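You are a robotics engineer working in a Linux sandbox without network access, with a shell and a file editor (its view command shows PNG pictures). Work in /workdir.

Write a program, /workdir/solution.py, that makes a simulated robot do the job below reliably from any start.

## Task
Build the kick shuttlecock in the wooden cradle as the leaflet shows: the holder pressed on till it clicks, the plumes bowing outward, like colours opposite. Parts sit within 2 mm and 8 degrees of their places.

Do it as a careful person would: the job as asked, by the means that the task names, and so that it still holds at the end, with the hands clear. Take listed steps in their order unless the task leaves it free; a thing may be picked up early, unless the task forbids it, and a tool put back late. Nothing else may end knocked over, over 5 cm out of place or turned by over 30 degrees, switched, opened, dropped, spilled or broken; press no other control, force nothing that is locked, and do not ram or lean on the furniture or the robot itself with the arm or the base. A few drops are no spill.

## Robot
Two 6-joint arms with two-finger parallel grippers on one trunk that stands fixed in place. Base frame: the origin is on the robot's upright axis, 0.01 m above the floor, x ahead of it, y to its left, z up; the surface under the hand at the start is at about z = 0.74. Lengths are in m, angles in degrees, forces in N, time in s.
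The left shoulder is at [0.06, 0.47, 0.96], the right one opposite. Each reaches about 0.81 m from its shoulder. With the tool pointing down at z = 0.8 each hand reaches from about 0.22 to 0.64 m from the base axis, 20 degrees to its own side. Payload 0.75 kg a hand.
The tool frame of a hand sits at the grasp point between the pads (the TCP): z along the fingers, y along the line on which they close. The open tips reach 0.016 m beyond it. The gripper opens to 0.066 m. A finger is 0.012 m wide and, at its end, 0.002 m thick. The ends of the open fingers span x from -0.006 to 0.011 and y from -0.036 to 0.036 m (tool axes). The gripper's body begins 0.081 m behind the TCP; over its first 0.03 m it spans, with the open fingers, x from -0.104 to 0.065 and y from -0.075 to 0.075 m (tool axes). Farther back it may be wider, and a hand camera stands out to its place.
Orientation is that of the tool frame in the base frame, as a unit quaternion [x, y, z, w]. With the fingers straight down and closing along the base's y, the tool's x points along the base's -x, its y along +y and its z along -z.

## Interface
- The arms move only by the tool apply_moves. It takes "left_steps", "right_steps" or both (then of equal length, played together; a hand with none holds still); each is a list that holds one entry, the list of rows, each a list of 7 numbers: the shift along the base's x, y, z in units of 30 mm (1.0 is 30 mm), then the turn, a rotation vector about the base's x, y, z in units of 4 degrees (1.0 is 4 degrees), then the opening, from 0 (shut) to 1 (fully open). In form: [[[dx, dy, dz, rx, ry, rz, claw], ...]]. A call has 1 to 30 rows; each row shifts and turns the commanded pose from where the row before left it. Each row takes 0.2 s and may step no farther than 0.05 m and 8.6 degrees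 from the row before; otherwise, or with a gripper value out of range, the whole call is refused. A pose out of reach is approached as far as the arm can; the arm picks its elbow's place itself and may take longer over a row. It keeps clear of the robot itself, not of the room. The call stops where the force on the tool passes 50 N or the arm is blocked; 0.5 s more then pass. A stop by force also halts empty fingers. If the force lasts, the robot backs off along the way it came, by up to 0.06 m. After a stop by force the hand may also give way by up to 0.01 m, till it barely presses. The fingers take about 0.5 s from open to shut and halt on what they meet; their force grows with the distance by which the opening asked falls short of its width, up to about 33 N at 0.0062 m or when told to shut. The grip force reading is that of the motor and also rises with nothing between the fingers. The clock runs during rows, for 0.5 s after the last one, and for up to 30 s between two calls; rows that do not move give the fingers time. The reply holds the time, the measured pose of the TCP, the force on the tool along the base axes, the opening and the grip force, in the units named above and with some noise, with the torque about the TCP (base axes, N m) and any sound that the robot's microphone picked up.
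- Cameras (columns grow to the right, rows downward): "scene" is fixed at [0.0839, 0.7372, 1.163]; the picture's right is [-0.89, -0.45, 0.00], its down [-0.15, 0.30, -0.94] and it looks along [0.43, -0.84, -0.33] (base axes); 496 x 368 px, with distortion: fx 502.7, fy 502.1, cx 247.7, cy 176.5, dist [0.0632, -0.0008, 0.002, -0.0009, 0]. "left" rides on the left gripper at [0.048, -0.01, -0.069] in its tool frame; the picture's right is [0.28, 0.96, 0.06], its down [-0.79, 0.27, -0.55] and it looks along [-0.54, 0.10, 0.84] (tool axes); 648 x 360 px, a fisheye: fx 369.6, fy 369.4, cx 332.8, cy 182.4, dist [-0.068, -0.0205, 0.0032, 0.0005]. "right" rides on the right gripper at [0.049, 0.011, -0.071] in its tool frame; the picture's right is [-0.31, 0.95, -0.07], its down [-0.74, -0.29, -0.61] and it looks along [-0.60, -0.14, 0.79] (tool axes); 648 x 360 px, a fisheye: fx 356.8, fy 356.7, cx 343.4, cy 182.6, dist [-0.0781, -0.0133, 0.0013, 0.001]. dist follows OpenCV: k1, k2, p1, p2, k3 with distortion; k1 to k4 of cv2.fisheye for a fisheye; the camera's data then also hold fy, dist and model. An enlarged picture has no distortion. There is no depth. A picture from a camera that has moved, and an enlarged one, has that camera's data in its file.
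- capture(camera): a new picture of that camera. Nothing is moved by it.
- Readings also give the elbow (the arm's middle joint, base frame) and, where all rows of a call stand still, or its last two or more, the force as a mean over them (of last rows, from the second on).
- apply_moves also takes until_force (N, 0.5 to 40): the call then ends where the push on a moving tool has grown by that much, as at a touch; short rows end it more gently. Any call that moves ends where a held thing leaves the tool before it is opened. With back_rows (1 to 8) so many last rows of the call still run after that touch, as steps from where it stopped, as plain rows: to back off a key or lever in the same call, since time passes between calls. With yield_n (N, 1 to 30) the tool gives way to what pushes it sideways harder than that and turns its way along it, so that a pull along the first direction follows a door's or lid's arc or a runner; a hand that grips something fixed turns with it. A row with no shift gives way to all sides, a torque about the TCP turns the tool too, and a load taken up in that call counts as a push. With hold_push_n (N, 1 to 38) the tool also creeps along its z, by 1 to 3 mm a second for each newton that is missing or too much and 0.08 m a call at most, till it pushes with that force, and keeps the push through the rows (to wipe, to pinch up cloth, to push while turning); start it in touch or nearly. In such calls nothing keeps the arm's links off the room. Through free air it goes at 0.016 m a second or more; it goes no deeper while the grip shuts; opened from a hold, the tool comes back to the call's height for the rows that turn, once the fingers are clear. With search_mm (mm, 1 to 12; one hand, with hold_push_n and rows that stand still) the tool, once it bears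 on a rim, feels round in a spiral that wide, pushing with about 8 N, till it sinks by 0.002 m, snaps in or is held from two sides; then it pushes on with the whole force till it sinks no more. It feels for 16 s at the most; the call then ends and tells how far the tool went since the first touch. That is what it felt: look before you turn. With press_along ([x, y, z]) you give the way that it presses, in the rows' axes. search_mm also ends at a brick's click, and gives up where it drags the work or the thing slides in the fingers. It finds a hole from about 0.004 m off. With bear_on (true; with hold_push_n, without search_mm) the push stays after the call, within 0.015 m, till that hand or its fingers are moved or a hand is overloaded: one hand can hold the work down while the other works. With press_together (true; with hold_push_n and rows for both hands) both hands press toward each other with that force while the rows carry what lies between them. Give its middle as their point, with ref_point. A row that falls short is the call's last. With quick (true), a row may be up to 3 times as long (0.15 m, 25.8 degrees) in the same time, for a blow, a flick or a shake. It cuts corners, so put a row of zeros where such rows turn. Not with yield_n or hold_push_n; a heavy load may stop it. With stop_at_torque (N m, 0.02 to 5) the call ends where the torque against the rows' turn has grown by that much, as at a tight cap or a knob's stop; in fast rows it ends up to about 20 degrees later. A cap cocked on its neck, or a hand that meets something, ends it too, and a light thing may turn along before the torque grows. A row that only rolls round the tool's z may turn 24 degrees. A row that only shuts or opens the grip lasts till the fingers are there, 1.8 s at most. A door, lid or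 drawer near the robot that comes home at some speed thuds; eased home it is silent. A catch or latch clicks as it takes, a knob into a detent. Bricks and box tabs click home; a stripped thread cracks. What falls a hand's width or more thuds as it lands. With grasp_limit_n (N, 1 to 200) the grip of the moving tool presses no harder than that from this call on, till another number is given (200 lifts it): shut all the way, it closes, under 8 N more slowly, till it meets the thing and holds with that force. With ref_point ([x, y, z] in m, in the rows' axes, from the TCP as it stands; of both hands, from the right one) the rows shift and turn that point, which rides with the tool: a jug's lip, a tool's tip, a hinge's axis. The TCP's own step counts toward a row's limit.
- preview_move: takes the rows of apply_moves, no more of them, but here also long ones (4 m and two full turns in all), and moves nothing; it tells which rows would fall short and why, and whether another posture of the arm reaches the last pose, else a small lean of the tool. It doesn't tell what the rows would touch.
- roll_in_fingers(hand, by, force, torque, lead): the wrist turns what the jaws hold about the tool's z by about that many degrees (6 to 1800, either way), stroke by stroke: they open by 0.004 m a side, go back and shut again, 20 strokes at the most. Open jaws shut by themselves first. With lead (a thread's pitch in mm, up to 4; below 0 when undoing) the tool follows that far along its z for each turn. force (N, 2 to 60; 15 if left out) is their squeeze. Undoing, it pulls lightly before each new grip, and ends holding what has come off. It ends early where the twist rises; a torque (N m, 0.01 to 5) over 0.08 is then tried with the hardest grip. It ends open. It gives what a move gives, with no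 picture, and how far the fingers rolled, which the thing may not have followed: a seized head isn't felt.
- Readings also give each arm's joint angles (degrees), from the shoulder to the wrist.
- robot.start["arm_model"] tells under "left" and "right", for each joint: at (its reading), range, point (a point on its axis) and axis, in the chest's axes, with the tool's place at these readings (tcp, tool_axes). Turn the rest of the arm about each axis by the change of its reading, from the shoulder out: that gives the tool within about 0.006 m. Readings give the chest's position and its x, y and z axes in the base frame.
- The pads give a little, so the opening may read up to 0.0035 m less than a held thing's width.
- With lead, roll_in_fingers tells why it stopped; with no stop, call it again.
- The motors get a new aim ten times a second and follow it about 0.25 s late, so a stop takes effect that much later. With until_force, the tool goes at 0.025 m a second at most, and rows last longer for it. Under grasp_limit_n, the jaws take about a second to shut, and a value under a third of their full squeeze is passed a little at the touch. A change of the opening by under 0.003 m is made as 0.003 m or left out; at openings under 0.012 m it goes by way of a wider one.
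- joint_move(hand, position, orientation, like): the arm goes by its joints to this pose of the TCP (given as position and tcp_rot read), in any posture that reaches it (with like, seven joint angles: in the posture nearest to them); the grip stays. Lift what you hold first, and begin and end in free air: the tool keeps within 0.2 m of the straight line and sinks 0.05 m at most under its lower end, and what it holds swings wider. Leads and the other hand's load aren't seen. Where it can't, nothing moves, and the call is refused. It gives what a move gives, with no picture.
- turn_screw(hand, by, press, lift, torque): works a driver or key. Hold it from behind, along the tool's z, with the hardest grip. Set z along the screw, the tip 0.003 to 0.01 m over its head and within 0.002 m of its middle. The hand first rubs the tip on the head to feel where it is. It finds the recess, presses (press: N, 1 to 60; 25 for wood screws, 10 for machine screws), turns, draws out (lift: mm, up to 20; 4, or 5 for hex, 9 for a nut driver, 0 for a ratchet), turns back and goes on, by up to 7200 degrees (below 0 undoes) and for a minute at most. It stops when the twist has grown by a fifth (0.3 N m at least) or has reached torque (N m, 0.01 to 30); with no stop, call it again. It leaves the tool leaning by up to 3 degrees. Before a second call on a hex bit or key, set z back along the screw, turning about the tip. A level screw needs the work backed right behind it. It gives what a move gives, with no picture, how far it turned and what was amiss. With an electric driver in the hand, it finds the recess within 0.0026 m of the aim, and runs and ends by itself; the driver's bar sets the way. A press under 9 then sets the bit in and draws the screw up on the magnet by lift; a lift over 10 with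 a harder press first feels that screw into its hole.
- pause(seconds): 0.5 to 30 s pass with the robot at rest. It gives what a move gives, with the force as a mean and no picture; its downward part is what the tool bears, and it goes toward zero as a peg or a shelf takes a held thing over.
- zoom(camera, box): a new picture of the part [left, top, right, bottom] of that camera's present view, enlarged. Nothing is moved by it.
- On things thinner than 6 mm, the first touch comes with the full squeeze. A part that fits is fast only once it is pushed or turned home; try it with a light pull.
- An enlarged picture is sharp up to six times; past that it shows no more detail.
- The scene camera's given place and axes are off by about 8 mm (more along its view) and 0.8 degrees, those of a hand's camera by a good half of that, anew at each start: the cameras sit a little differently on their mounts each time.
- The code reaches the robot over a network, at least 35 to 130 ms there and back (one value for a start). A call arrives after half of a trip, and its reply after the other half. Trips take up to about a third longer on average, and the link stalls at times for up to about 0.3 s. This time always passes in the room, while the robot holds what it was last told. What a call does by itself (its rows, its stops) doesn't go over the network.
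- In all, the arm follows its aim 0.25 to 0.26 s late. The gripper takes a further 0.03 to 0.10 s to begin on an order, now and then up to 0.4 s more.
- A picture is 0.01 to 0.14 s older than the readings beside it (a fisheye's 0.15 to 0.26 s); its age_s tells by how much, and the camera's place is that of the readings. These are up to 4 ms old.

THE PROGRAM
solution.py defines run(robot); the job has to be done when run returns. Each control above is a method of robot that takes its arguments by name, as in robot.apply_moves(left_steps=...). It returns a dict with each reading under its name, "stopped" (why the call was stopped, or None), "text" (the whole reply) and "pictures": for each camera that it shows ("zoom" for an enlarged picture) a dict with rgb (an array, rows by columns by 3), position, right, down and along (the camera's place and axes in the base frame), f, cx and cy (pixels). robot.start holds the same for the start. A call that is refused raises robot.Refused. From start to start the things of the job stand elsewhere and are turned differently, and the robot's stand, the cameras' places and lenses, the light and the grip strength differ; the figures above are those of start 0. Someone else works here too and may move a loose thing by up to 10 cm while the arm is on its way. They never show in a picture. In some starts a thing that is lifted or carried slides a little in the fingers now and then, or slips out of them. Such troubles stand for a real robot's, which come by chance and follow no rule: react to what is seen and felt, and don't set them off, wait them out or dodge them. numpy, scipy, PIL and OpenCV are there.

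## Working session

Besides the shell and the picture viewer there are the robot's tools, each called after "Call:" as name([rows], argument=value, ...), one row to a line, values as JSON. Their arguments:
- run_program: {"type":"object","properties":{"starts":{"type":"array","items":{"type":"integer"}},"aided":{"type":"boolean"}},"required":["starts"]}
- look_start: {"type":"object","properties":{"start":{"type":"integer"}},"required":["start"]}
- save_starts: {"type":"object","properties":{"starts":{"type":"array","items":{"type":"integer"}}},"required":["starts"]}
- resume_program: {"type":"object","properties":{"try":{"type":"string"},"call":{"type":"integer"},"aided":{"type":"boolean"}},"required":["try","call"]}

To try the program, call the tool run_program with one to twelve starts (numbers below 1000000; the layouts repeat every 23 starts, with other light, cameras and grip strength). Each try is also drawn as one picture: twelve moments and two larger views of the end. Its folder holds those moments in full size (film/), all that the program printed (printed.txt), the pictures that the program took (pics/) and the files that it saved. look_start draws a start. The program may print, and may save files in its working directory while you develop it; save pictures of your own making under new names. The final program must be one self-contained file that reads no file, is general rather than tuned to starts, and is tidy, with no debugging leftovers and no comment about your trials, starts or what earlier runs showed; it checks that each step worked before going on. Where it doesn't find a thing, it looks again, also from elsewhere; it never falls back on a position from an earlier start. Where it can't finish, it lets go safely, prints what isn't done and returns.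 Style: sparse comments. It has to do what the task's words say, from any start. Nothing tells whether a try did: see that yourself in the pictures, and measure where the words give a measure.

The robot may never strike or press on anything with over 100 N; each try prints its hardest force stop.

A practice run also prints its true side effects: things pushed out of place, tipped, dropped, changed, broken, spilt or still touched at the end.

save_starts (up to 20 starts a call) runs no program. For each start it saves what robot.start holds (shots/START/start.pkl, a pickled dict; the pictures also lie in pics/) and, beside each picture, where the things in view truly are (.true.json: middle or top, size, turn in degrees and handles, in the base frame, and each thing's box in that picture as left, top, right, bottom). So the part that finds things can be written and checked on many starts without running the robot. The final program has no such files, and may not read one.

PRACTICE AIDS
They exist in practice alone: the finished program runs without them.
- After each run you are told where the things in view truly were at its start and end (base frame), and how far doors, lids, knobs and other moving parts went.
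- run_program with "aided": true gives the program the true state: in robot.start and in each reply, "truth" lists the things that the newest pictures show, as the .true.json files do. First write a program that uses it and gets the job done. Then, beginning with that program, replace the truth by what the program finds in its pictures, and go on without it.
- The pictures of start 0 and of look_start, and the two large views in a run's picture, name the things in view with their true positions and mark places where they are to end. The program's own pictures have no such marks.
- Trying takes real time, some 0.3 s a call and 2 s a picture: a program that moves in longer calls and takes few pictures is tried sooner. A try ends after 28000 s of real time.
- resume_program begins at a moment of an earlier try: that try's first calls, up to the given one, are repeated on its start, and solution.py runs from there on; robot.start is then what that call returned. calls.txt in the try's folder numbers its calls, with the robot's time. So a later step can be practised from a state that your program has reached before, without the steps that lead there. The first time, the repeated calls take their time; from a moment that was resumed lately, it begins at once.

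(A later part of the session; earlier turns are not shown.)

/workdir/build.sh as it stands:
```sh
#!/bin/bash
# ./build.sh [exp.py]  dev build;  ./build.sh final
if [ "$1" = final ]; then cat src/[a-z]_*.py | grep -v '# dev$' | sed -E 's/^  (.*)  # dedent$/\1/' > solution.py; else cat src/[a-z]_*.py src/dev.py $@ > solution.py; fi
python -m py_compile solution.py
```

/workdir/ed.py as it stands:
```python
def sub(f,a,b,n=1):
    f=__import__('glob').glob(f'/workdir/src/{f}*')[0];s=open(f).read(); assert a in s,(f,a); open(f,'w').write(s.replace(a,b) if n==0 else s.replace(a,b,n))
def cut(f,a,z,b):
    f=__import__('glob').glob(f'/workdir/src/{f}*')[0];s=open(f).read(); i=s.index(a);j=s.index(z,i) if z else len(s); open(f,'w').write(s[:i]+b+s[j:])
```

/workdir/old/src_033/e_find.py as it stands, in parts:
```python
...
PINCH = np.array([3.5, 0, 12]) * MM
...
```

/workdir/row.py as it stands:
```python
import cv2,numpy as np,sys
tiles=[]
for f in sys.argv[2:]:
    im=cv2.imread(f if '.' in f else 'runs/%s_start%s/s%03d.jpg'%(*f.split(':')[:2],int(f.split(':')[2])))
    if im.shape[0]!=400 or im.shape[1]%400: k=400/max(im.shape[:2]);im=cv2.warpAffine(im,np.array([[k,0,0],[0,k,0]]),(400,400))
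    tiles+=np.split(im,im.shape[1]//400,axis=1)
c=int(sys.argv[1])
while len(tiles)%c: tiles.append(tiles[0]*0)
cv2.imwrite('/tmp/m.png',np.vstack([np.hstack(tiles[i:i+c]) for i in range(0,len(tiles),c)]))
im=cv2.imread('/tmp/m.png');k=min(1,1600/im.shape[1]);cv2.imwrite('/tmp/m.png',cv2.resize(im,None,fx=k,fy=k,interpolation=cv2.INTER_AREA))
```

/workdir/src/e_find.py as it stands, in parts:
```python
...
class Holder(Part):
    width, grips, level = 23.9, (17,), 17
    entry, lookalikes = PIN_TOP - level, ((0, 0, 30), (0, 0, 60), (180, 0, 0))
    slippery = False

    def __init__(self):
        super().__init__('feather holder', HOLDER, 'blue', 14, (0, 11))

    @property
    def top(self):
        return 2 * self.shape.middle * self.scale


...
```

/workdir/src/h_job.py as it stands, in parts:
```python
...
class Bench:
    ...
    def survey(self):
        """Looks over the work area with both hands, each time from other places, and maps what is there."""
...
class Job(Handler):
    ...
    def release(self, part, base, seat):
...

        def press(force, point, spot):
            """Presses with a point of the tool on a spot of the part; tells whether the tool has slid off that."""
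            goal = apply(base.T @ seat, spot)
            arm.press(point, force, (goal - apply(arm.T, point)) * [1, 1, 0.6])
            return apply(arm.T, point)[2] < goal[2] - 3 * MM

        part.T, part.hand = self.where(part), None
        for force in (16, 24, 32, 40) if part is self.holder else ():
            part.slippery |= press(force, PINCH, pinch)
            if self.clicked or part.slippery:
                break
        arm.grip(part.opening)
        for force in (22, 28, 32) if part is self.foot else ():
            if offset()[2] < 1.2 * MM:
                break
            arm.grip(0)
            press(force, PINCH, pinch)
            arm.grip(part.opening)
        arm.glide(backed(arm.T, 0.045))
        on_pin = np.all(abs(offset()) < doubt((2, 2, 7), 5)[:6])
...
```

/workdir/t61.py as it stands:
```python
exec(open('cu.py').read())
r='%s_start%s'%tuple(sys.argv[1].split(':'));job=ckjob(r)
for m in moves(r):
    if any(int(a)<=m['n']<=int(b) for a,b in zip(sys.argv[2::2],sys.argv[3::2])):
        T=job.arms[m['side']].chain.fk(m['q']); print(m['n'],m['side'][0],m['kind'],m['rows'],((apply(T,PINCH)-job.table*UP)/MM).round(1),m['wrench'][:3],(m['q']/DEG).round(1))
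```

Call:
resume_program(try="045_start28", call=237)

```text
start 28: the program crashed; ended at 687 s after 109 calls; force stops 0; side effects: the hand isn't clear of kick holder; picture: runs/046_start28/film.png
truly, at the start (base frame, m): rubber foot middle [0.573, 0.013, 0.762], turned -77.0 degrees; steel washer middle [0.447, 0.185, 0.768], turned -91.0 degrees; red disc middle [0.52, 0.169, 0.768], turned 78.0 degrees; yellow disc middle [0.374, 0.2, 0.768], turned 101.0 degrees; pink plume middle [0.311, 0.007, 0.753], turned -60.0 degrees; green plume middle [0.672, 0.115, 0.753], turned -153.0 degrees; pink plume middle [0.405, 0.019, 0.76], turned -120.0 degrees; green plume middle [0.536, -0.146, 0.753], turned -92.0 degrees; feather holder middle [0.287, -0.105, 0.761], turned -130.0 degrees; feather block middle [0.473, -0.062, 0.759], turned -95.0 degrees; peg board middle [0.453, 0.183, 0.76], turned -102.0 degrees; folded red t-shirt middle [0.542, -0.353, 0.779], turned -93.0 degrees; tension disc middle [0.525, 0.304, 0.767], turned 66.0 degrees; folded red t-shirt middle [0.545, -0.349, 0.758], turned -96.0 degrees; tension buffer middle [0.587, 0.276, 0.762], turned 66.0 degrees; tension disc middle [0.551, 0.362, 0.767], turned 66.0 degrees
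truly, at the end (base frame, m): rubber foot middle [0.473, 0.053, 0.774], turned -62.0 degrees; steel washer middle [0.473, 0.053, 0.772], turned -65.0 degrees; red disc middle [0.472, 0.053, 0.774], turned 50.0 degrees; yellow disc middle [0.472, 0.053, 0.777], turned -3.0 degrees; pink plume middle [0.311, 0.007, 0.753], turned -60.0 degrees; green plume middle [0.672, 0.115, 0.753], turned -153.0 degrees; pink plume middle [0.405, 0.019, 0.76], turned -120.0 degrees; green plume middle [0.536, -0.146, 0.753], turned -92.0 degrees; feather holder middle [0.473, 0.053, 0.792], turned -99.0 degrees; feather block middle [0.473, -0.062, 0.759], turned -95.0 degrees; peg board middle [0.453, 0.183, 0.76], turned -102.0 degrees; tension buffer middle [0.587, 0.276, 0.762], turned 66.0 degrees; tension disc middle [0.525, 0.304, 0.767], turned 66.0 degrees; thread guide middle [0.654, 0.246, 0.785], turned 66.0 degrees; parts board middle [0.605, 0.303, 0.76], turned -114.0 degrees; brass pillar middle [0.613, 0.333, 0.772], turned 66.0 degrees
Traceback (most recent call last):
  File "solution.py", line 2007, in run
    while not works(job.build, failures[len(job.seated())]):
              ~~~~~^^^^^^^^^^^^^^^^^^^^^^^^^^^^^^^^^^^^^^^^
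  File "solution.py", line 1998, in works
    action(*arguments)
    ~~~~~~^^^^^^^^^^^^
  File "solution.py", line 1979, in build
    self.tick_off()
    ~~~~~~~~~~~~~^^
  File "solution.py", line 1964, in tick_off
    checkpoint(self, 'done ' + part.name) if part.seat is not None else 0  # dev
    ~~~~~~~~~~^^^^^^^^^^^^^^^^^^^^^^^^^^^
  File "solution.py", line 2137, in checkpoint
    if label == 'done feather holder': raise KeyError('enough')
                                       ^^^^^^^^^^^^^^^^^^^^^^^^
KeyError: 'enough'
```

```bash
cd /workdir; grep -E "pick|TROUBLE|pressed|NOTE|off|close|holder \[|    yellow" runs/046_start28/log.txt | cut -c1-150
```

```text
[306]     yellow disc 0.851 250.203 [ 0.04 -0.22 -0.17  0.09 -0.66 -0.01]
[307] feather holder [0.8]
[336] pick feather holder left 0.363 0.035 [ 0.   -0.   17.75] [ 0.12  0.12 -0.99] [ 29.63  26.1  113.32 -12.15  37.89  85.82]
[351]   close feather holder 0.673 212 [-0.67 -0.22  0.75 -0.17 -0.14 -0.17] #2
[353]   close feather holder 0.666 212 [-0.56 -0.33  0.63 -0.16 -0.15 -0.19] #3
[356]   close feather holder 0.654 212 [-0.85 -0.42  0.59 -0.17 -0.19 -0.19] #4
[358]   close feather holder 0.647 212 [-0.69 -0.32  0.74 -0.19 -0.14 -0.2 ] #5
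[383]     off [-0.78 -0.77 31.5   0.06  0.47 -0.21] [-6.9  7.6 -0.8] [-0.1  -0.21 18.36]
[392]     off [ 0.43 -1.44 17.11 -0.25  0.5  -0.15] [ 0.9 -0.5  1.7] [-0.42 -0.53 17.9 ]
[434]     off [ 0.   -1.02 16.87 -0.41  0.04 -0.07] [ 0.9 -0.5  1.7] [-0.09  0.08 18.12]
[446]     off [ 0.47 -0.21 11.87 -0.99 -0.9   0.37] [ 1.3 -2.5  0. ] [-0.   -0.05 18.33]
[453]     off [-0.05  0.19  7.49  1.44  1.49 -0.38] [ 4.3 -4.3  2.8] [ 0.    0.14 17.36]
[461]     off [ 0.15  0.12  7.57  2.64  2.88 -0.59] [-8.3  7.4  2.9] [ 0.14  0.07 16.9 ]
[478]   pressed 16 [ 4.  -4.3 18.9] [469.22  52.47 811.62] [-0.84  0.97 -4.5 ]
[507]   NOTE 679.2 None snap
[507]   pressed 24 [ 4.  -4.  15.4] [466.87  55.92 794.22] [-1.73  1.63 -1.86]
[539]     off [ 0.21  0.15 -0.97 -2.1   0.44 -4.56]
```

```bash
cd /workdir && cp src/h_job.py /tmp/h_hybrid.py && cp src/e_find.py /tmp/e_hybrid.py && cat > /tmp/e.py <<'EOF'
from ed import *
sub('h_','''        for force in (16, 24, 32, 40) if part is self.holder else ():
            part.slippery |= press(force, PINCH, pinch)
            if self.clicked or part.slippery:
                break
''','''        if part is self.holder:
            press(11, PINCH, pinch)
''')
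sub('e_','''    slippery = False
''','')
EOF
PYTHONPATH=. python /tmp/e.py; cat > exp/upto_holder.py <<'EOF'

_ck = checkpoint
class Enough(BaseException): pass
def checkpoint(job, label):
    _ck(job, label)
    if label == 'done feather holder':
        job.survey(); raise Enough
_run = run
def run(robot):
    try: _run(robot)
    except Enough: pass
EOF
./build.sh exp/upto_holder.py
```

```text
(no output)
```

Call:
run_program(starts=[28,24,49,37,38,39,42,43,44,45])

```text
start 28: the program ran to its end; ended at 2292 s after 1142 calls; force stops 0; side effects: none; picture: runs/047_start28/film.png
truly, at the start (base frame, m): rubber foot middle [0.573, 0.013, 0.762], turned -77.0 degrees; steel washer middle [0.447, 0.185, 0.768], turned -91.0 degrees; red disc middle [0.52, 0.169, 0.768], turned 78.0 degrees; yellow disc middle [0.374, 0.2, 0.768], turned 101.0 degrees; pink plume middle [0.311, 0.007, 0.753], turned -60.0 degrees; green plume middle [0.672, 0.115, 0.753], turned -153.0 degrees; pink plume middle [0.405, 0.019, 0.76], turned -120.0 degrees; green plume middle [0.536, -0.146, 0.753], turned -92.0 degrees; feather holder middle [0.287, -0.105, 0.761], turned -130.0 degrees; feather block middle [0.473, -0.062, 0.759], turned -95.0 degrees; peg board middle [0.453, 0.183, 0.76], turned -102.0 degrees; folded red t-shirt middle [0.542, -0.353, 0.779], turned -93.0 degrees; tension disc middle [0.525, 0.304, 0.767], turned 66.0 degrees; folded red t-shirt middle [0.545, -0.349, 0.758], turned -96.0 degrees; tension buffer middle [0.587, 0.276, 0.762], turned 66.0 degrees; tension disc middle [0.551, 0.362, 0.767], turned 66.0 degrees
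truly, at the end (base frame, m): rubber foot middle [0.472, 0.054, 0.775], turned -63.0 degrees; steel washer middle [0.472, 0.055, 0.773], turned -65.0 degrees; red disc middle [0.472, 0.054, 0.775], turned 35.0 degrees; yellow disc middle [0.472, 0.054, 0.778], turned 37.0 degrees; pink plume middle [0.311, 0.007, 0.753], turned -60.0 degrees; green plume middle [0.672, 0.115, 0.753], turned -153.0 degrees; pink plume middle [0.405, 0.019, 0.76], turned -120.0 degrees; green plume middle [0.536, -0.146, 0.753], turned -92.0 degrees; feather holder middle [0.78, -0.02, 0.761], turned -172.0 degrees; folded red t-shirt middle [0.542, -0.353, 0.779], turned -93.0 degrees; tension disc middle [0.551, 0.362, 0.767], turned 66.0 degrees; folded red t-shirt middle [0.545, -0.349, 0.758], turned -96.0 degrees; tension disc middle [0.525, 0.304, 0.767], turned 66.0 degrees; brass pillar middle [0.613, 0.333, 0.772], turned 66.0 degrees
Trouble: the feather holder is not where it was expected
Trouble: the feather holder is not where it was expected
Trouble: the feather holder is not where it was expected
Trouble: the feather holder is not where it was expected
Trouble: no hand can take the feather holder to its place
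Trouble: no hand can take the feather holder to its place
Trouble: no hand can take the feather holder to its place
Trouble: no hand can take the feather holder to its place
Trouble: no hand can take the feather holder to its place
Trouble: no hand can take the feather holder to its place
Not done: feather holder, pink plume, pink plume, green plume, green plume

start 24: the program ran to its end; ended at 2430 s after 976 calls; force stops 0; side effects: none; picture: runs/047_start24/film.png
truly, at the start (base frame, m): rubber foot middle [0.278, -0.188, 0.763], turned -87.0 degrees; steel washer middle [0.432, -0.006, 0.768], turned -91.0 degrees; red disc middle [0.363, 0.007, 0.769], turned -102.0 degrees; yellow disc middle [0.501, -0.018, 0.769], turned 68.0 degrees; pink plume middle [0.46, 0.073, 0.753], turned 61.0 degrees; green plume middle [0.496, -0.152, 0.763], turned 50.0 degrees; pink plume middle [0.339, -0.101, 0.754], turned -175.0 degrees; green plume middle [0.578, -0.128, 0.753], turned 94.0 degrees; feather holder middle [0.272, -0.021, 0.763], turned 48.0 degrees; feather block middle [0.43, -0.223, 0.761], turned -111.0 degrees; tension disc middle [0.516, 0.15, 0.77], turned 55.0 degrees; peg board middle [0.438, -0.007, 0.762], turned -100.0 degrees; tension disc middle [0.554, 0.203, 0.77], turned 55.0 degrees; tension buffer middle [0.574, 0.108, 0.764], turned 55.0 degrees; brass pillar middle [0.612, 0.161, 0.773], turned 55.0 degrees; parts board middle [0.597, 0.132, 0.763], turned -125.0 degrees
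truly, at the end (base frame, m): rubber foot middle [0.596, -0.206, 0.763], turned -60.0 degrees; steel washer middle [0.597, -0.206, 0.761], turned -139.0 degrees; red disc middle [0.596, -0.207, 0.763], turned -156.0 degrees; yellow disc middle [0.596, -0.206, 0.766], turned 54.0 degrees; pink plume middle [0.46, 0.073, 0.753], turned 61.0 degrees; green plume middle [0.496, -0.152, 0.763], turned 50.0 degrees; pink plume middle [0.339, -0.101, 0.754], turned -175.0 degrees; green plume middle [0.578, -0.128, 0.753], turned 94.0 degrees; feather holder middle [0.597, -0.209, 0.785], turned -50.0 degrees; folded red t-shirt middle [0.465, -0.507, 0.781], turned -100.0 degrees; folded red t-shirt middle [0.469, -0.504, 0.76], turned -102.0 degrees; feather block middle [0.43, -0.223, 0.761], turned -111.0 degrees; spool seat middle [0.607, 0.596, 0.755], turned 105.0 degrees
Trouble: the feather holder is not in its place
Trouble: the rubber foot is not where it was expected
Trouble: the rubber foot is not where it was expected
Trouble: the red disc is not to be seen
Trouble: the rubber foot is not to be seen
Trouble: the rubber foot is not to be seen
Trouble: the rubber foot is not to be seen
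Trouble: the rubber foot is not to be seen
Trouble: the rubber foot is not to be seen
Trouble: the rubber foot is not to be seen
Trouble: the rubber foot is not to be seen
Trouble: the rubber foot is not to be seen
Trouble: the rubber foot is not to be seen
Trouble: the rubber foot is not to be seen
Not done: rubber foot, steel washer, red disc, yellow disc, feather holder, pink plume, pink plume, green plume, green plume

start 49: the program ran to its end; ended at 1058 s after 529 calls; force stops 0; side effects: none; picture: runs/047_start49/film.png
truly, at the start (base frame, m): rubber foot middle [0.605, 0.055, 0.771], turned 151.0 degrees; steel washer middle [0.525, 0.198, 0.777], turned 40.0 degrees; red disc middle [0.584, 0.154, 0.778], turned -127.0 degrees; yellow disc middle [0.467, 0.243, 0.778], turned 36.0 degrees; pink plume middle [0.409, -0.059, 0.763], turned 67.0 degrees; green plume middle [0.658, -0.04, 0.761], turned -16.0 degrees; pink plume middle [0.307, 0.043, 0.763], turned 81.0 degrees; green plume middle [0.531, 0.03, 0.771], turned 43.0 degrees; feather holder middle [0.314, -0.025, 0.771], turned -96.0 degrees; feather block middle [0.477, -0.024, 0.769], turned -103.0 degrees; folded red t-shirt middle [0.502, -0.322, 0.789], turned -102.0 degrees; folded red t-shirt middle [0.505, -0.319, 0.768], turned -105.0 degrees; peg board middle [0.531, 0.195, 0.77], turned -127.0 degrees; tension disc middle [0.597, 0.294, 0.777], turned 60.0 degrees
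truly, at the end (base frame, m): rubber foot middle [0.494, 0.09, 0.783], turned -178.0 degrees; steel washer middle [0.494, 0.09, 0.781], turned 37.0 degrees; red disc middle [0.494, 0.09, 0.784], turned -143.0 degrees; yellow disc middle [0.494, 0.09, 0.787], turned -23.0 degrees; pink plume middle [0.409, -0.059, 0.763], turned 67.0 degrees; green plume middle [0.72, 0.001, 0.763], turned -148.0 degrees; pink plume middle [0.307, 0.043, 0.763], turned 81.0 degrees; green plume middle [0.344, 0.18, 0.763], turned 119.0 degrees; feather holder middle [0.494, 0.09, 0.801], turned -104.0 degrees; feather block middle [0.477, -0.024, 0.769], turned -103.0 degrees; folded red t-shirt middle [0.502, -0.322, 0.789], turned -102.0 degrees; folded red t-shirt middle [0.505, -0.319, 0.768], turned -105.0 degrees; tension disc middle [0.627, 0.347, 0.777], turned 60.0 degrees; tension disc middle [0.597, 0.294, 0.777], turned 60.0 degrees
Trouble: the green plume is not where it was expected

start 37: the program ran to its end; ended at 620 s after 321 calls; force stops 0; side effects: none; picture: runs/047_start37/film.png
truly, at the start (base frame, m): rubber foot middle [0.362, 0.102, 0.769], turned -118.0 degrees; steel washer middle [0.542, 0.052, 0.775], turned -82.0 degrees; red disc middle [0.47, 0.059, 0.776], turned 93.0 degrees; yellow disc middle [0.613, 0.042, 0.776], turned 73.0 degrees; pink plume middle [0.646, -0.213, 0.761], turned 115.0 degrees; green plume middle [0.423, -0.074, 0.761], turned -36.0 degrees; pink plume middle [0.434, -0.25, 0.761], turned 53.0 degrees; green plume middle [0.656, -0.102, 0.761], turned 91.0 degrees; feather holder middle [0.284, -0.216, 0.769], turned -138.0 degrees; feather block middle [0.501, -0.21, 0.767], turned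 -94.0 degrees; peg board middle [0.547, 0.051, 0.768], turned -97.0 degrees; tension disc middle [0.534, 0.179, 0.777], turned 70.0 degrees; folded red t-shirt middle [0.558, -0.485, 0.787], turned -93.0 degrees; folded red t-shirt middle [0.561, -0.481, 0.766], turned -95.0 degrees; tension buffer middle [0.601, 0.155, 0.77], turned 70.0 degrees; tension disc middle [0.556, 0.241, 0.777], turned 70.0 degrees
truly, at the end (base frame, m): rubber foot middle [0.484, -0.079, 0.781], turned -88.0 degrees; steel washer middle [0.484, -0.079, 0.779], turned -108.0 degrees; red disc middle [0.484, -0.079, 0.781], turned 124.0 degrees; yellow disc middle [0.484, -0.079, 0.784], turned 57.0 degrees; pink plume middle [0.646, -0.213, 0.761], turned 115.0 degrees; green plume middle [0.423, -0.074, 0.761], turned -36.0 degrees; pink plume middle [0.434, -0.249, 0.761], turned 53.0 degrees; green plume middle [0.656, -0.102, 0.761], turned 91.0 degrees; feather holder middle [0.484, -0.079, 0.799], turned -4.0 degrees; peg board middle [0.544, 0.052, 0.768], turned -97.0 degrees; feather block middle [0.501, -0.21, 0.767], turned -94.0 degrees; tension disc middle [0.534, 0.179, 0.777], turned 70.0 degrees; spool seat middle [0.554, 0.627, 0.761], turned 45.0 degrees; tension buffer middle [0.601, 0.155, 0.77], turned 70.0 degrees; tension disc middle [0.556, 0.241, 0.777], turned 70.0 degrees

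start 38: the program crashed; ended at 2750 s after 1258 calls; force stops 1, the hardest at 52 N; side effects: none; picture: runs/047_start38/film.png
truly, at the start (base frame, m): rubber foot middle [0.322, -0.198, 0.764], turned 1.0 degrees; steel washer middle [0.483, -0.12, 0.771], turned 88.0 degrees; red disc middle [0.557, -0.106, 0.771], turned 92.0 degrees; yellow disc middle [0.408, -0.135, 0.771], turned -94.0 degrees; pink plume middle [0.39, 0.005, 0.755], turned 94.0 degrees; green plume middle [0.312, -0.33, 0.755], turned -49.0 degrees; pink plume middle [0.588, -0.199, 0.755], turned -140.0 degrees; green plume middle [0.589, -0.407, 0.755], turned -101.0 degrees; feather holder middle [0.532, -0.052, 0.764], turned -162.0 degrees; feather block middle [0.492, -0.312, 0.762], turned -78.0 degrees; tension disc middle [0.554, 0.034, 0.771], turned 70.0 degrees; peg board middle [0.489, -0.119, 0.763], turned -79.0 degrees; tension disc middle [0.576, 0.095, 0.771], turned 70.0 degrees; tension buffer middle [0.621, 0.009, 0.765], turned 70.0 degrees; brass pillar middle [0.644, 0.071, 0.773], turned 70.0 degrees; parts board middle [0.637, 0.038, 0.763], turned -110.0 degrees
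truly, at the end (base frame, m): rubber foot middle [0.341, 0.083, 0.764], turned 36.0 degrees; red disc middle [0.341, 0.083, 0.765], turned 76.0 degrees; yellow disc middle [0.341, 0.083, 0.768], turned -61.0 degrees; pink plume middle [0.39, 0.005, 0.755], turned 94.0 degrees; green plume middle [0.312, -0.33, 0.755], turned -49.0 degrees; pink plume middle [0.588, -0.199, 0.755], turned -140.0 degrees; green plume middle [0.589, -0.407, 0.755], turned -101.0 degrees; feather holder middle [0.341, 0.082, 0.788], turned 139.0 degrees; tension disc middle [0.554, 0.034, 0.771], turned 70.0 degrees; tension disc middle [0.576, 0.095, 0.771], turned 70.0 degrees; peg board middle [0.49, -0.118, 0.763], turned -79.0 degrees; brass pillar middle [0.644, 0.071, 0.773], turned 70.0 degrees; tension buffer middle [0.621, 0.009, 0.765], turned 70.0 degrees; parts board middle [0.637, 0.038, 0.763], turned -110.0 degrees; feather block middle [0.492, -0.312, 0.762], turned -78.0 degrees; folded red t-shirt middle [0.562, -0.626, 0.781], turned -89.0 degrees
Trouble: the feather holder is not where it was expected
Trouble: the feather holder is not in its place
Trouble: the feather holder does not go in
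Trouble: the red disc is not to be seen
Trouble: the rubber foot is not to be seen
Trouble: the rubber foot is not where it was expected
Trouble: the rubber foot is not where it was expected
Trouble: the rubber foot is not where it was expected
Trouble: the rubber foot is not where it was expected
Trouble: the rubber foot is not to be seen
Trouble: the left arm was stopped: stopped in row 9 (left hand): the force on the tool passed its limit at 52 N (the readings are from after the stop); the commanded pose is now the measured one
Trouble: the rubber foot is not where it was expected
Trouble: the rubber foot is not where it was expected
Traceback (most recent call last):
  File "solution.py", line 2139, in run
    try: _run(robot)
         ~~~~^^^^^^^
  File "solution.py", line 2004, in run
    while not works(job.build, failures[len(job.seated())]):
              ~~~~~^^^^^^^^^^^^^^^^^^^^^^^^^^^^^^^^^^^^^^^^
  File "solution.py", line 1995, in works
    action(*arguments)
    ~~~~~~^^^^^^^^^^^^
  File "solution.py", line 1968, in build
    self.survey()  # dedent
    ~~~~~~~~~~~^^
  File "solution.py", line 1485, in survey
    self.go(arm, q)
    ~~~~~~~^^^^^^^^
  File "solution.py", line 1558, in go
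    arm.swing(stop)
    ~~~~~~~~~^^^^^^
  File "solution.py", line 346, in swing
    self.play(list(fine[np.searchsorted(length, marks)]) + [fine[-1]] * 3)
    ~~~~~~~~~^^^^^^^^^^^^^^^^^^^^^^^^^^^^^^^^^^^^^^^^^^^^^^^^^^^^^^^^^^^^^
  File "solution.py", line 313, in play
    reply = self.robot.apply_moves(**{self.side + '_steps': [rows]}, **options)
  File "solution.py", line 2067, in call
    if time.time() - _T0 > LIMIT: raise KeyError('dev time limit')
                                  ^^^^^^^^^^^^^^^^^^^^^^^^^^^^^^^^
KeyError: 'dev time limit'

start 39: the program crashed; ended at 2649 s after 1100 calls; force stops 0; side effects: none; picture: runs/047_start39/film.png
truly, at the start (base frame, m): rubber foot middle [0.443, -0.315, 0.769], turned -172.0 degrees; steel washer middle [0.481, 0.028, 0.775], turned -85.0 degrees; red disc middle [0.551, 0.01, 0.775], turned 96.0 degrees; yellow disc middle [0.411, 0.045, 0.775], turned 72.0 degrees; pink plume middle [0.282, -0.229, 0.759], turned 9.0 degrees; green plume middle [0.632, -0.28, 0.759], turned -77.0 degrees; pink plume middle [0.55, -0.128, 0.759], turned 153.0 degrees; green plume middle [0.416, -0.105, 0.759], turned -62.0 degrees; feather holder middle [0.305, -0.039, 0.769], turned 40.0 degrees; peg board middle [0.487, 0.026, 0.768], turned -104.0 degrees; feather block middle [0.474, -0.248, 0.767], turned -94.0 degrees; folded red t-shirt middle [0.5, -0.546, 0.787], turned -98.0 degrees; tension disc middle [0.594, 0.105, 0.774], turned 69.0 degrees; folded red t-shirt middle [0.504, -0.543, 0.766], turned -101.0 degrees; tension disc middle [0.616, 0.16, 0.774], turned 69.0 degrees; tension buffer middle [0.655, 0.081, 0.77], turned 69.0 degrees
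truly, at the end (base frame, m): rubber foot middle [0.342, -0.031, 0.769], turned 167.0 degrees; steel washer middle [0.342, -0.031, 0.767], turned 179.0 degrees; red disc middle [0.342, -0.031, 0.769], turned 119.0 degrees; yellow disc middle [0.343, -0.031, 0.772], turned -10.0 degrees; pink plume middle [0.282, -0.229, 0.759], turned 9.0 degrees; green plume middle [0.632, -0.28, 0.759], turned -77.0 degrees; pink plume middle [0.55, -0.128, 0.759], turned 153.0 degrees; green plume middle [0.416, -0.105, 0.759], turned -62.0 degrees; feather holder middle [0.342, -0.032, 0.788], turned -31.0 degrees; folded red t-shirt middle [0.5, -0.546, 0.787], turned -98.0 degrees; folded red t-shirt middle [0.504, -0.543, 0.766], turned -101.0 degrees; feather block middle [0.474, -0.248, 0.767], turned -94.0 degrees
Trouble: the feather holder is not in its place
Trouble: the rubber foot is not where it was expected
Trouble: the rubber foot is not where it was expected
Trouble: the red disc is not where it was expected
Trouble: the rubber foot is not where it was expected
Trouble: the rubber foot is not where it was expected
Trouble: the rubber foot is not where it was expected
Trouble: the rubber foot is not to be seen
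Trouble: the rubber foot is not where it was expected
Trouble: the rubber foot is not where it was expected
Trouble: the rubber foot is not where it was expected
Trouble: the rubber foot is not to be seen
Trouble: the rubber foot is not where it was expected
Traceback (most recent call last):
  File "solution.py", line 2139, in run
    try: _run(robot)
         ~~~~^^^^^^^
  File "solution.py", line 2004, in run
    while not works(job.build, failures[len(job.seated())]):
              ~~~~~^^^^^^^^^^^^^^^^^^^^^^^^^^^^^^^^^^^^^^^^
  File "solution.py", line 1995, in works
    action(*arguments)
    ~~~~~~^^^^^^^^^^^^
  File "solution.py", line 1975, in build
    self.mount(self.due())
    ~~~~~~~~~~^^^^^^^^^^^^
  File "solution.py", line 1941, in mount
    self.take(part, *picks[part])
    ~~~~~~~~~^^^^^^^^^^^^^^^^^^^^
  File "solution.py", line 1688, in take
    self.go(arm.other, PARK)
    ~~~~~~~^^^^^^^^^^^^^^^^^
  File "solution.py", line 1558, in go
    arm.swing(stop)
    ~~~~~~~~~^^^^^^
  File "solution.py", line 346, in swing
    self.play(list(fine[np.searchsorted(length, marks)]) + [fine[-1]] * 3)
    ~~~~~~~~~^^^^^^^^^^^^^^^^^^^^^^^^^^^^^^^^^^^^^^^^^^^^^^^^^^^^^^^^^^^^^
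  File "solution.py", line 313, in play
    reply = self.robot.apply_moves(**{self.side + '_steps': [rows]}, **options)
  File "solution.py", line 2067, in call
    if time.time() - _T0 > LIMIT: raise KeyError('dev time limit')
                                  ^^^^^^^^^^^^^^^^^^^^^^^^^^^^^^^^
KeyError: 'dev time limit'

start 42: the program ran to its end; ended at 834 s after 443 calls; force stops 0; side effects: none; picture: runs/047_start42/film.png
truly, at the start (base frame, m): rubber foot middle [0.547, -0.073, 0.769], turned -28.0 degrees; steel washer middle [0.464, 0.004, 0.775], turned 86.0 degrees; red disc middle [0.535, -0.001, 0.776], turned -108.0 degrees; yellow disc middle [0.395, 0.008, 0.776], turned -101.0 degrees; pink plume middle [0.301, -0.028, 0.76], turned -16.0 degrees; green plume middle [0.414, -0.179, 0.76], turned 67.0 degrees; pink plume middle [0.637, -0.152, 0.76], turned -81.0 degrees; green plume middle [0.449, -0.054, 0.77], turned -138.0 degrees; feather holder middle [0.395, -0.059, 0.769], turned -167.0 degrees; peg board middle [0.471, 0.003, 0.768], turned -93.0 degrees; tension disc middle [0.529, 0.086, 0.775], turned 98.0 degrees; tension disc middle [0.521, 0.145, 0.775], turned 98.0 degrees; feather block middle [0.513, -0.245, 0.767], turned -92.0 degrees; brass pillar middle [0.586, 0.155, 0.78], turned 98.0 degrees; tension buffer middle [0.594, 0.095, 0.77], turned 98.0 degrees; parts board middle [0.594, 0.126, 0.768], turned -82.0 degrees
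truly, at the end (base frame, m): rubber foot middle [0.457, -0.123, 0.781], turned 17.0 degrees; steel washer middle [0.457, -0.122, 0.779], turned 132.0 degrees; red disc middle [0.456, -0.123, 0.781], turned -141.0 degrees; yellow disc middle [0.457, -0.123, 0.784], turned -116.0 degrees; pink plume middle [0.301, -0.028, 0.76], turned -16.0 degrees; green plume middle [0.414, -0.179, 0.76], turned 67.0 degrees; pink plume middle [0.637, -0.152, 0.76], turned -81.0 degrees; green plume middle [0.449, -0.054, 0.77], turned -138.0 degrees; feather holder middle [0.457, -0.123, 0.798], turned 177.0 degrees; peg board middle [0.471, 0.005, 0.768], turned -93.0 degrees; tension disc middle [0.529, 0.086, 0.775], turned 98.0 degrees; feather block middle [0.513, -0.245, 0.767], turned -92.0 degrees; tension disc middle [0.521, 0.145, 0.775], turned 98.0 degrees; tension buffer middle [0.594, 0.095, 0.77], turned 98.0 degrees; brass pillar middle [0.586, 0.155, 0.78], turned 98.0 degrees; parts board middle [0.594, 0.126, 0.768], turned -82.0 degrees
Trouble: the red disc is not in its place

start 43: the program ran to its end; ended at 1698 s after 869 calls; force stops 0; side effects: none; picture: runs/047_start43/film.png
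truly, at the start (base frame, m): rubber foot middle [0.398, -0.155, 0.772], turned -47.0 degrees; steel washer middle [0.432, -0.074, 0.778], turned 73.0 degrees; red disc middle [0.364, -0.066, 0.778], turned -104.0 degrees; yellow disc middle [0.5, -0.083, 0.778], turned -91.0 degrees; pink plume middle [0.462, -0.341, 0.764], turned 68.0 degrees; green plume middle [0.56, -0.193, 0.775], turned 58.0 degrees; pink plume middle [0.508, -0.145, 0.769], turned -55.0 degrees; green plume middle [0.649, -0.281, 0.764], turned -49.0 degrees; feather holder middle [0.519, -0.012, 0.772], turned 176.0 degrees; feather block middle [0.49, -0.293, 0.77], turned -101.0 degrees; peg board middle [0.437, -0.075, 0.771], turned -97.0 degrees; folded red t-shirt middle [0.527, -0.59, 0.791], turned -100.0 degrees; folded red t-shirt middle [0.531, -0.586, 0.77], turned -102.0 degrees; tension disc middle [0.667, 0.055, 0.779], turned 128.0 degrees; tension disc middle [0.704, 0.008, 0.779], turned 128.0 degrees; brass pillar middle [0.719, 0.095, 0.783], turned 128.0 degrees
truly, at the end (base frame, m): rubber foot middle [0.502, -0.178, 0.784], turned -93.0 degrees; steel washer middle [0.502, -0.178, 0.782], turned 57.0 degrees; red disc middle [0.502, -0.177, 0.784], turned -97.0 degrees; yellow disc middle [0.502, -0.177, 0.787], turned -70.0 degrees; pink plume middle [0.462, -0.341, 0.764], turned 68.0 degrees; green plume middle [0.35, 0.058, 0.764], turned 128.0 degrees; pink plume middle [0.514, -0.146, 0.769], turned -38.0 degrees; green plume middle [0.649, -0.281, 0.764], turned -49.0 degrees; feather holder middle [0.502, -0.178, 0.8], turned -10.0 degrees; peg board middle [0.438, -0.073, 0.771], turned -97.0 degrees; feather block middle [0.49, -0.293, 0.77],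 turned -101.0 degrees; tension disc middle [0.667, 0.055, 0.779], turned 128.0 degrees; tension disc middle [0.704, 0.008, 0.779], turned 128.0 degrees; brass pillar middle [0.719, 0.095, 0.783], turned 128.0 degrees
Trouble: the feather holder is not where it was expected
Trouble: the feather holder is not where it was expected
Trouble: the feather holder is not where it was expected

start 44: the program ran to its end; ended at 570 s after 315 calls; force stops 0; side effects: none; picture: runs/047_start44/film.png
truly, at the start (base frame, m): rubber foot middle [0.428, 0.011, 0.771], turned 42.0 degrees; steel washer middle [0.473, -0.09, 0.777], turned 84.0 degrees; red disc middle [0.402, -0.098, 0.777], turned -71.0 degrees; yellow disc middle [0.543, -0.081, 0.777], turned -92.0 degrees; pink plume middle [0.571, -0.29, 0.763], turned -69.0 degrees; green plume middle [0.641, -0.309, 0.763], turned 66.0 degrees; pink plume middle [0.41, -0.182, 0.763], turned -62.0 degrees; green plume middle [0.665, -0.187, 0.763], turned 37.0 degrees; feather holder middle [0.251, -0.309, 0.771], turned -41.0 degrees; peg board middle [0.479, -0.089, 0.77], turned -83.0 degrees; tension disc middle [0.56, 0.033, 0.779], turned 66.0 degrees; feather block middle [0.412, -0.345, 0.769], turned 82.0 degrees; tension disc middle [0.588, 0.094, 0.779], turned 66.0 degrees; tension buffer middle [0.628, 0.002, 0.773], turned 66.0 degrees; brass pillar middle [0.655, 0.064, 0.782], turned 66.0 degrees; parts board middle [0.646, 0.031, 0.772], turned -114.0 degrees
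truly, at the end (base frame, m): rubber foot middle [0.471, -0.214, 0.783], turned -18.0 degrees; red disc middle [0.471, -0.214, 0.783], turned -101.0 degrees; yellow disc middle [0.47, -0.214, 0.786], turned -153.0 degrees; pink plume middle [0.571, -0.29, 0.763], turned -69.0 degrees; green plume middle [0.641, -0.309, 0.763], turned 66.0 degrees; pink plume middle [0.41, -0.182, 0.763], turned -62.0 degrees; green plume middle [0.665, -0.187, 0.763], turned 37.0 degrees; feather holder middle [0.471, -0.214, 0.8], turned -100.0 degrees; peg board middle [0.479, -0.089, 0.77], turned -83.0 degrees; tension disc middle [0.56, 0.033, 0.779], turned 66.0 degrees; tension disc middle [0.588, 0.094, 0.779], turned 66.0 degrees; tension buffer middle [0.628, 0.002, 0.773], turned 66.0 degrees; spool seat middle [0.613, 0.532, 0.763], turned 124.0 degrees; feather block middle [0.412, -0.345, 0.769], turned 82.0 degrees; parts board middle [0.646, 0.031, 0.772], turned -114.0 degrees; brass pillar middle [0.655, 0.064, 0.782], turned 66.0 degrees

start 45: the program ran to its end; ended at 633 s after 361 calls; force stops 0; side effects: none; picture: runs/047_start45/film.png
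truly, at the start (base frame, m): 
truly, at the end (base frame, m):
```

```bash
cd /workdir; for s in 24 37 38 39 42 44 45 49; do echo == $s; awk '/held feather holder/{f=1} f' runs/047_start$s/log.txt | grep -E "TROUBLE|pressed|NOTE|    off|close" | grep -m1 -B1 -A11 "pressed 11" | grep -v close | sed -E 's/ +/ /g' | cut -c1-110; done
```

```text
== 24
[800] off [ 0.07 -0.15 6.77 -0.4 0.52 -0.6 ] [-9.7 -9.5 7. ] [-0.07 0.57 16.95]
[809] pressed 11 [-4.3 -3.2 19.4] [445.31 -91.64 811.52] [-0.29 -0.01 -4.06]
[822] off [-0.01 0.82 4.86 -0.72 0.73 -0.62]
[839] pressed 12 [-1.9 -1.2 13.5] [450.27 -86.91 824.37] [-0. -1.39 -4.16]
[856] pressed 22 [ 4.8 4.6 20.3] [453.15 -85.43 823.3 ] [-2.77 -3.28 -3.12]
[879] pressed 30 [10.5 9.1 28.1] [457.08 -86.88 822.04] [-5.72 -4.74 -2.4 ]
[922] pressed 38 [14.9 11.9 35.2] [460.3 -90.37 820.23] [-10.28 -3.88 -1.67]
[946] off [ 1.32 1.15 4.83 1.07 12.33 0.32]
[946] TROUBLE the feather holder is not in its place build>mount>release
== 37
[827] NOTE 483.5 None snap
[827] pressed 11 [ 3.8 2.6 14. ] [477.68 -76.76 812.96] [ 0.14 -0.17 -3.94]
[848] off [ 0.42 1.08 -0.45 -0.05 0.28 0.31]
== 38
[743] off [-0. 0.47 7.27 0.03 0.41 0.01] [-1.6 0.4 6.6] [ 0.19 -0.08 18.01]
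[752] pressed 11 [-5.8 -3.8 20.7] [ 472.11 -224.52 817.85] [-0.09 -0.53 -4.36]
[763] off [ 0.22 -0.47 4.36 0.16 -0.53 0.15]
[786] pressed 12 [-2.5 -0.9 15.1] [ 472.47 -221.13 832.18] [ 1.36 0.3 -3.14]
[803] pressed 22 [ 2.4 4.2 19.8] [ 470.56 -212.6 828.66] [ 0.02 -7.19 -3.09]
[843] pressed 30 [ 4.5 8. 31.7] [ 470.81 -212.31 828.16] [ 3.81 -14.3 -0.39]
[889] pressed 38 [ 4.5 6. 40.2] [ 471.5 -212.37 828.18] [ 3.89 -14.63 -0.59]
[912] TROUBLE the feather holder is not where it was expected build>mount>release>offset>measure
== 39
[825] off [ 0.06 -0.37 7.24 -0.05 -0.63 -0.16] [-2.1 -3. 5.2] [ 0.15 0.48 17.9 ]
[834] pressed 11 [-4.3 -3.8 20. ] [ 471.44 -129.28 823.08] [ 0.25 0.3 -4.35]
[846] off [ 0.07 -0.37 4.25 0.11 -0.75 -0.18]
[866] pressed 12 [-5.3 -3.3 16.9] [ 465.98 -128.15 834.49] [ 0.03 0.72 -4.34]
[884] pressed 22 [-3. -1.4 23.9] [ 465. -125.43 833.63] [ 0.48 -2.53 -2.73]
[909] pressed 30 [-0.9 1.1 33.6] [ 464.52 -123.93 833.07] [ 1.57 -4.58 -2.26]
[944] pressed 38 [ 0.1 2.2 41.7] [ 464.98 -125.25 831.51] [ 1.66 -6.11 -1.95]
[968] off [ 0.31 -0.49 2.36 -13.32 -6.67 -0.48]
[968] TROUBLE the feather holder is not in its place build>mount>release
== 42
[1023] NOTE 697.4 None snap
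[1023] pressed 11 [ 1. 1.1 13.3] [ 457.3 -123.31 815.31] [ 0.04 -0.11 -3.82]
[1039] off [ 0.12 -0.24 -0.62 0.61 0.78 0.15]
== 44
[731] NOTE 438.0 None snap
[731] pressed 11 [-3. -2. 12.6] [ 478.21 -216.83 815.06] [-0.29 0.08 -3.95]
[750] off [ 0.14 -0.1 -0.41 0.41 0.11 -0.16]
== 45
[869] NOTE 504.4 None snap
[869] pressed 11 [ 0.2 -1.1 13.1] [ 437.95 -155.25 814.93] [-0.25 -0.14 -3.89]
[885] off [-0.08 -0.04 -0.46 0.39 0.25 0.54]
== 49
[1177] off [ 0.41 -0.47 6.78 -0.33 -1.22 0.01] [ 2.9 -3.1 5.4] [-0.32 0.23 17.42]
[1187] pressed 11 [-0.8 0.7 14.2] [496.37 94.92 826.1 ] [ 0.08 0.54 -4.05]
[1201] off [-0.16 0.4 5.3 -0.62 -1.66 0.14]
[1219] pressed 12 [-3.3 2.4 14.3] [500.58 89.72 840.04] [ 1.92 -1.08 -4.25]
[1238] pressed 22 [-1. -0.2 23.8] [500.51 90.49 837.81] [-2.28 2.38 -3.6 ]
[1262] NOTE 922.9 None snap
[1262] pressed 30 [-0.5 -1.6 25.5] [498.93 92.66 833.71] [-0.82 0.91 -2.27]
[1283] off [-0.17 0.33 -0.97 -1.66 -1.93 -0.31]
```

```bash
cd /workdir && for s in 28 43; do echo == $s; grep -E "TROUBLE|pressed|NOTE|    off|close|refit" runs/047_start$s/log.txt | grep -m3 -B6 TROUBLE | sed -E 's/ +/ /g' | cut -c1-130; done; echo; grep -E "pick|TROUBLE|close|hold|hemmed" runs/047_start49/log.txt | grep -B8 -A4 TROUBLE | sed -E 's/ +/ /g' | cut -c1-150
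```

```text
== 28
[817] refit feather holder 0.757 527 0 [0.64 0.61 0.74] [-0.3 0.3 0.8 -0. -0.6 -0.1 -0.4 0.1 0.9] #56
[817] off [ 0.25 0.27 10.87 -0.26 -1.01 -0.51] [-1.4 1. -0.5] [-0.63 0.37 16.91]
[823] refit feather holder 0.787 338 0 [0.57 0.58 0.7 ] [-0. -0.5 0.1 -0.4 0.3 0.8] #57
[823] off [ 0.29 -0.38 7.1 0.45 0.78 -0.57] [ 2.3 -2.3 4.3] [-0.71 0.24 16.69]
[832] pressed 11 [-0.3 -0.5 15.7] [466.43 56.09 813.7 ] [-0.4 0.7 -4.26]
[844] refit feather holder 0.005 399 1 [0.6 0.61 0.8 ] [ 0.3 -1. -0.4 -0.6 0.8 0.4] #58
[844] TROUBLE the feather holder is not where it was expected build>mount>release>offset>measure
--
[1191] refit feather holder 0.782 351 0 [0.66 0.6 0.79] [-0.6 -1.1 0.2 0.3 0.4 0.6] #81
[1191] off [ 0.11 0.53 8.82 -3.02 0.91 0.8 ] [ -9.5 -10.5 4.7] [ 0.31 -0.2 16.57]
[1197] refit feather holder 0.799 347 0 [0.65 0.62 0.77] [-0.6 -1.1 0.2 0.5 0.3 0.6] #82
[1197] off [-0.02 0.61 8.6 -5.25 1.41 0.7 ] [-10.6 -10.7 5.4] [-0.06 -0.2 16.54]
[1207] pressed 11 [ 1.4 3.3 13.5] [467.93 59.05 812.31] [-0.57 -2.14 -5.11]
[1219] refit feather holder 0.025 356 1 [0.65 0.58 0.8 ] [-0.5 -0.6 0.5 0.1 0.6 0.3] #83
[1219] TROUBLE the feather holder is not where it was expected build>mount>release>offset>measure
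--
[1618] close feather holder 0.671 188 [-1.13 -0.35 0.04 -0.36 0.6 0.11] #111
[1631] close feather holder 0.636 156 [-0.99 -0.48 0.4 0.57 0.68 0.14] #112
[1639] pressed 12 [-1.2 -3.4 12.3] [466.79 54.99 827.84] [ 0.5 1.23 -4.12]
[1652] pressed 22 [ 4.8 4.1 19.1] [472.81 46.61 821.43] [-3.75 -0.52 -3.23]
[1684] pressed 30 [ -0.8 -10.5 27.3] [478.3 35.02 814.32] [-12.29 12.64 1.17]
[1705] refit feather holder 0.048 385 1 [0.58 0.66 0.75] [-1. 0.1 0.5 1.2 0.3 0.4] #113
[1705] TROUBLE the feather holder is not where it was expected build>mount>release>offset>measure
== 43
[933] close feather holder 0.643 165 [ 0.32 0.15 -0.41 0.17 0.08 -0.2 ] #66
[940] pressed 12 [ 2.6 2.6 15.2] [ 498.61 -173.26 836.47] [-0.39 -0.45 -3.44]
[959] pressed 22 [-2.4 0.9 24. ] [ 495.87 -166.74 834.19] [-0.6 -1.16 -2.79]
[996] pressed 30 [ 6.8 8.1 27.2] [ 495.74 -162.5 831.58] [ 0.37 -9.83 -1.23]
[1039] pressed 38 [-1.5 7.8 14.2] [ 465.43 -159.19 790.52] [ 1.73 -13.9 -0.11]
[1073] refit feather holder 0.006 159 1 [0.48 0.46 0.55] [-0.3 1.4 -0.1 -0.2 -0.4 -0.3] #67
[1073] TROUBLE the feather holder is not where it was expected build>mount>release>offset>measure
--
[1458] close feather holder 0.794 26 [ 0.61 0.07 0.18 -0.14 0.42 0.05] #90
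[1468] pressed 12 [-4.4 -2.3 12.6] [ 503.21 -182.35 832.52] [ 0.51 1.52 -3.51]
[1488] pressed 22 [ 7. 1.1 21. ] [ 507.86 -183.98 830.8 ] [-1.47 -0.21 -3.32]
[1515] pressed 30 [ 8.3 0.5 29. ] [ 512.34 -190.02 827.74] [-6.3 1.4 -2.51]
[1559] pressed 38 [ 6.5 -4.4 12.6] [ 505.58 -218.51 787.58] [-12.21 9.06 -0.43]
[1592] refit feather holder 0.003 381 1 [0.7 0.59 0.74] [-0.8 0.6 -0.8 -0.4 0.3 0.2] #91
[1592] TROUBLE the feather holder is not where it was expected build>mount>release>offset>measure
--
[1768] close feather holder 0.769 196 [-0.49 0.03 1.26 -0.3 0.06 -0.21] #100
[1771] close feather holder 0.763 194 [-0.07 0.09 1.35 -0.34 -0.01 -0.34] #101
[1776] close feather holder 0.77 193 [ 0.55 -0.65 0.93 -0.39 -0.02 -0.36] #102
[1788] NOTE 1238.0 None thud
[1793] refit feather holder 0.015 381 30 [] [-0. 0. 0. 0. -0.1 -0.2] #103
[1829] refit feather holder 0.011 520 120 [] [-0. -0. 0. -0.1 -0.1 -0.2 0. 0. 0. ] #104
[1829] TROUBLE the feather holder is not where it was expected build>mount>regrasp>hand_over>check_hold

[181] feather holder [0.83]
[428] hemmed green plume 17.227 17.227
[431] pick green plume left 13.727 0.028 [-0. 0. 11.2] [ 0.55 -0.54 -0.64] [ 35.56 68.75 43.26 21.9 18.82 -26.86]
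[447] close green plume 0.783 151 [ 0.72 -0.67 1.02 -0.22 0.13 -0.08] #1
[450] close green plume 0.625 48 [ 0.22 -0.74 0.26 -0.32 -0.34 0.3 ] #2
[451] close green plume 0.577 34 [-0.09 -0.83 0.17 -0.31 -0.45 0.52] #3
[455] close green plume 0.563 33 [ 0.12 -0.75 0.13 -0.26 -0.56 0.38] #4
[460] TROUBLE the green plume is not where it was expected build>set_aside>lift>check_hold
[538] feather holder [0.82]
[572] hemmed green plume 5.453 5.453
[575] pick green plume left 1.953 0.013 [ 1.83 -0. 44.81] [ 0.26 -0.19 -0.95] [45.48 55.07 56.61 -3.16 49.47 8.42]
[590] close green plume 0.684 161 [-0.43 0.75 0.62 -1.08 0. 0.03] #5
```

```bash
cd /workdir && OMP_NUM_THREADS=1 python row.py 4 047:28:57 047:28:58 047:49:1 047:49:2 047:49:3 047:49:4; grep -E "holder \[|pick feather|NOTE" runs/047_start28/log.txt | head -8 | cut -c1-150; grep -n -A3 "^26[0-9]" runs/047_start28/calls.txt | head -20 | cut -c1-150; OMP_NUM_THREADS=1 python t61.py 047:49 55 80
```

```text
[115] feather holder [0.82]
[692] pick feather holder left 0.388 0.035 [ 0.    0.   17.76] [ 0.12 -0.32 -0.94] [67.64 52.42 62.85  3.83 43.4  -3.83]
[927] feather holder [0.77 0.28 0.01]
[948] pick feather holder left 5.105 0.035 [ 0.    0.   17.76] [ 0.05 -0.5  -0.87] [ 41.05  59.59  53.24  30.51  46.   -59.41]
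[1299] feather holder [0.82 0.02]
[1314] pick feather holder left 4.095 0.035 [ 0.    0.   17.76] [-0.02 -0.34 -0.94] [ 31.92  49.92  69.78  25.55  50.87 -74.92]
[1785] feather holder [0.83 0.16]
[1809] pick feather holder right 1.308 0.035 [ 0.    0.   17.76] [ 0.32  0.46 -0.83] [  51.49   50.66   64.89    2.78   29.08 -106.44]
260:260 465.8 s zoom
261:261 466.9 s apply_moves
262:262 467.9 s apply_moves
263:263 468.9 s apply_moves
264:264 469.9 s apply_moves
265:265 470.9 s apply_moves
266:266 470.9 s zoom
267:267 472.4 s apply_moves
268:268 475.2 s apply_moves
269:269 475.2 s zoom
270-270 477.0 s apply_moves
271-271 479.8 s apply_moves
272-272 486.6 s apply_moves
55 r swing 22 [ 403.8 -466.   350.6] [5.1 0.7 2.9] [  0.2 -10.1  90.2  -0.1  89.7  -0.1]
56 l grip 3 [393.7 473.8 348.7] [ 5.7 -1.2  2.9] [ -0.  -10.2  90.4   0.3  89.4   0.1]
57 l swing 25 [635.1  30.2  50.2] [-4.8  1.4  2.4] [ 35.6  59.1  53.8  23.5  18.1 -28.5]
59 l glide 11 [640.3  30.9  16.8] [-9.1  4.3  3.6] [ 35.3  63.9  51.2  26.4  16.  -31.6]
61 l glide 5 [645.8  24.5   8.9] [-7.4  4.2  2.4] [ 35.6  67.   46.3  22.6  17.2 -27.8]
63 l creep 2 [648.9  22.    7.5] [-10.4   6.7   4.4] [ 35.6  68.4  43.9  22.1  17.9 -27.4]
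64 l creep 2 [648.8  21.8   7.5] [-6.1  3.5  3.5] [ 35.6  68.4  43.9  22.4  18.  -27.4]
65 l creep 2 [649.3  21.4   7.5] [-11.2   6.9   5.4] [ 35.6  68.6  43.6  22.3  18.  -27.4]
66 l creep 2 [649.3  21.5   7.6] [-4.3  2.8  2.8] [ 35.6  68.6  43.5  22.1  18.2 -27.2]
67 l creep 2 [649.3  21.6   7.5] [-1.5  0.3  0.8] [ 35.6  68.6  43.5  22.   18.2 -27. ]
69 l creep 2 [649.2  21.8   7.6] [-4.8  1.5  0.9] [ 35.6  68.6  43.3  21.5  18.6 -26.5]
70 l creep 2 [649.2  21.8   7.5] [ 2.9 -2.1 -1. ] [ 35.6  68.6  43.3  21.5  18.5 -26.4]
71 l creep 2 [649.2  21.8   7.5] [ 2.5 -2.2 -1.6] [ 35.6  68.6  43.3  21.5  18.5 -26.4]
72 l creep 2 [648.8  22.    7.5] [-2.6  2.9  0.9] [ 35.6  68.6  43.2  21.1  19.  -26.2]
73 l creep 2 [648.8  22.    7.5] [ 1.  -1.3 -1.8] [ 35.6  68.6  43.2  21.1  19.  -26.2]
74 l grip 3 [647.4  20.9   7.7] [-2.2  0.6 -0.3] [ 35.7  68.5  43.1  21.1  19.3 -25.8]
75 l glide 11 [645.8  22.5  36.1] [ 4.6 -4.  -3.9] [ 35.7  64.8  44.5  18.   22.5 -22.5]
77 l grip 3 [646.1  22.   39.3] [ 4.3 -2.5 -4. ] [ 35.7  64.5  44.6  18.6  22.4 -23.2]
78 l grip 3 [645.9  22.5  38.9] [ 4.  -2.7 -3. ] [ 35.7  64.5  44.7  18.3  22.5 -22.7]
79 l swing 21 [401.2 418.7 216.2] [ 4.8 -2.3  1.1] [ 15.3  -5.2 111.1  -9.5  67.5 -66.5]
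```

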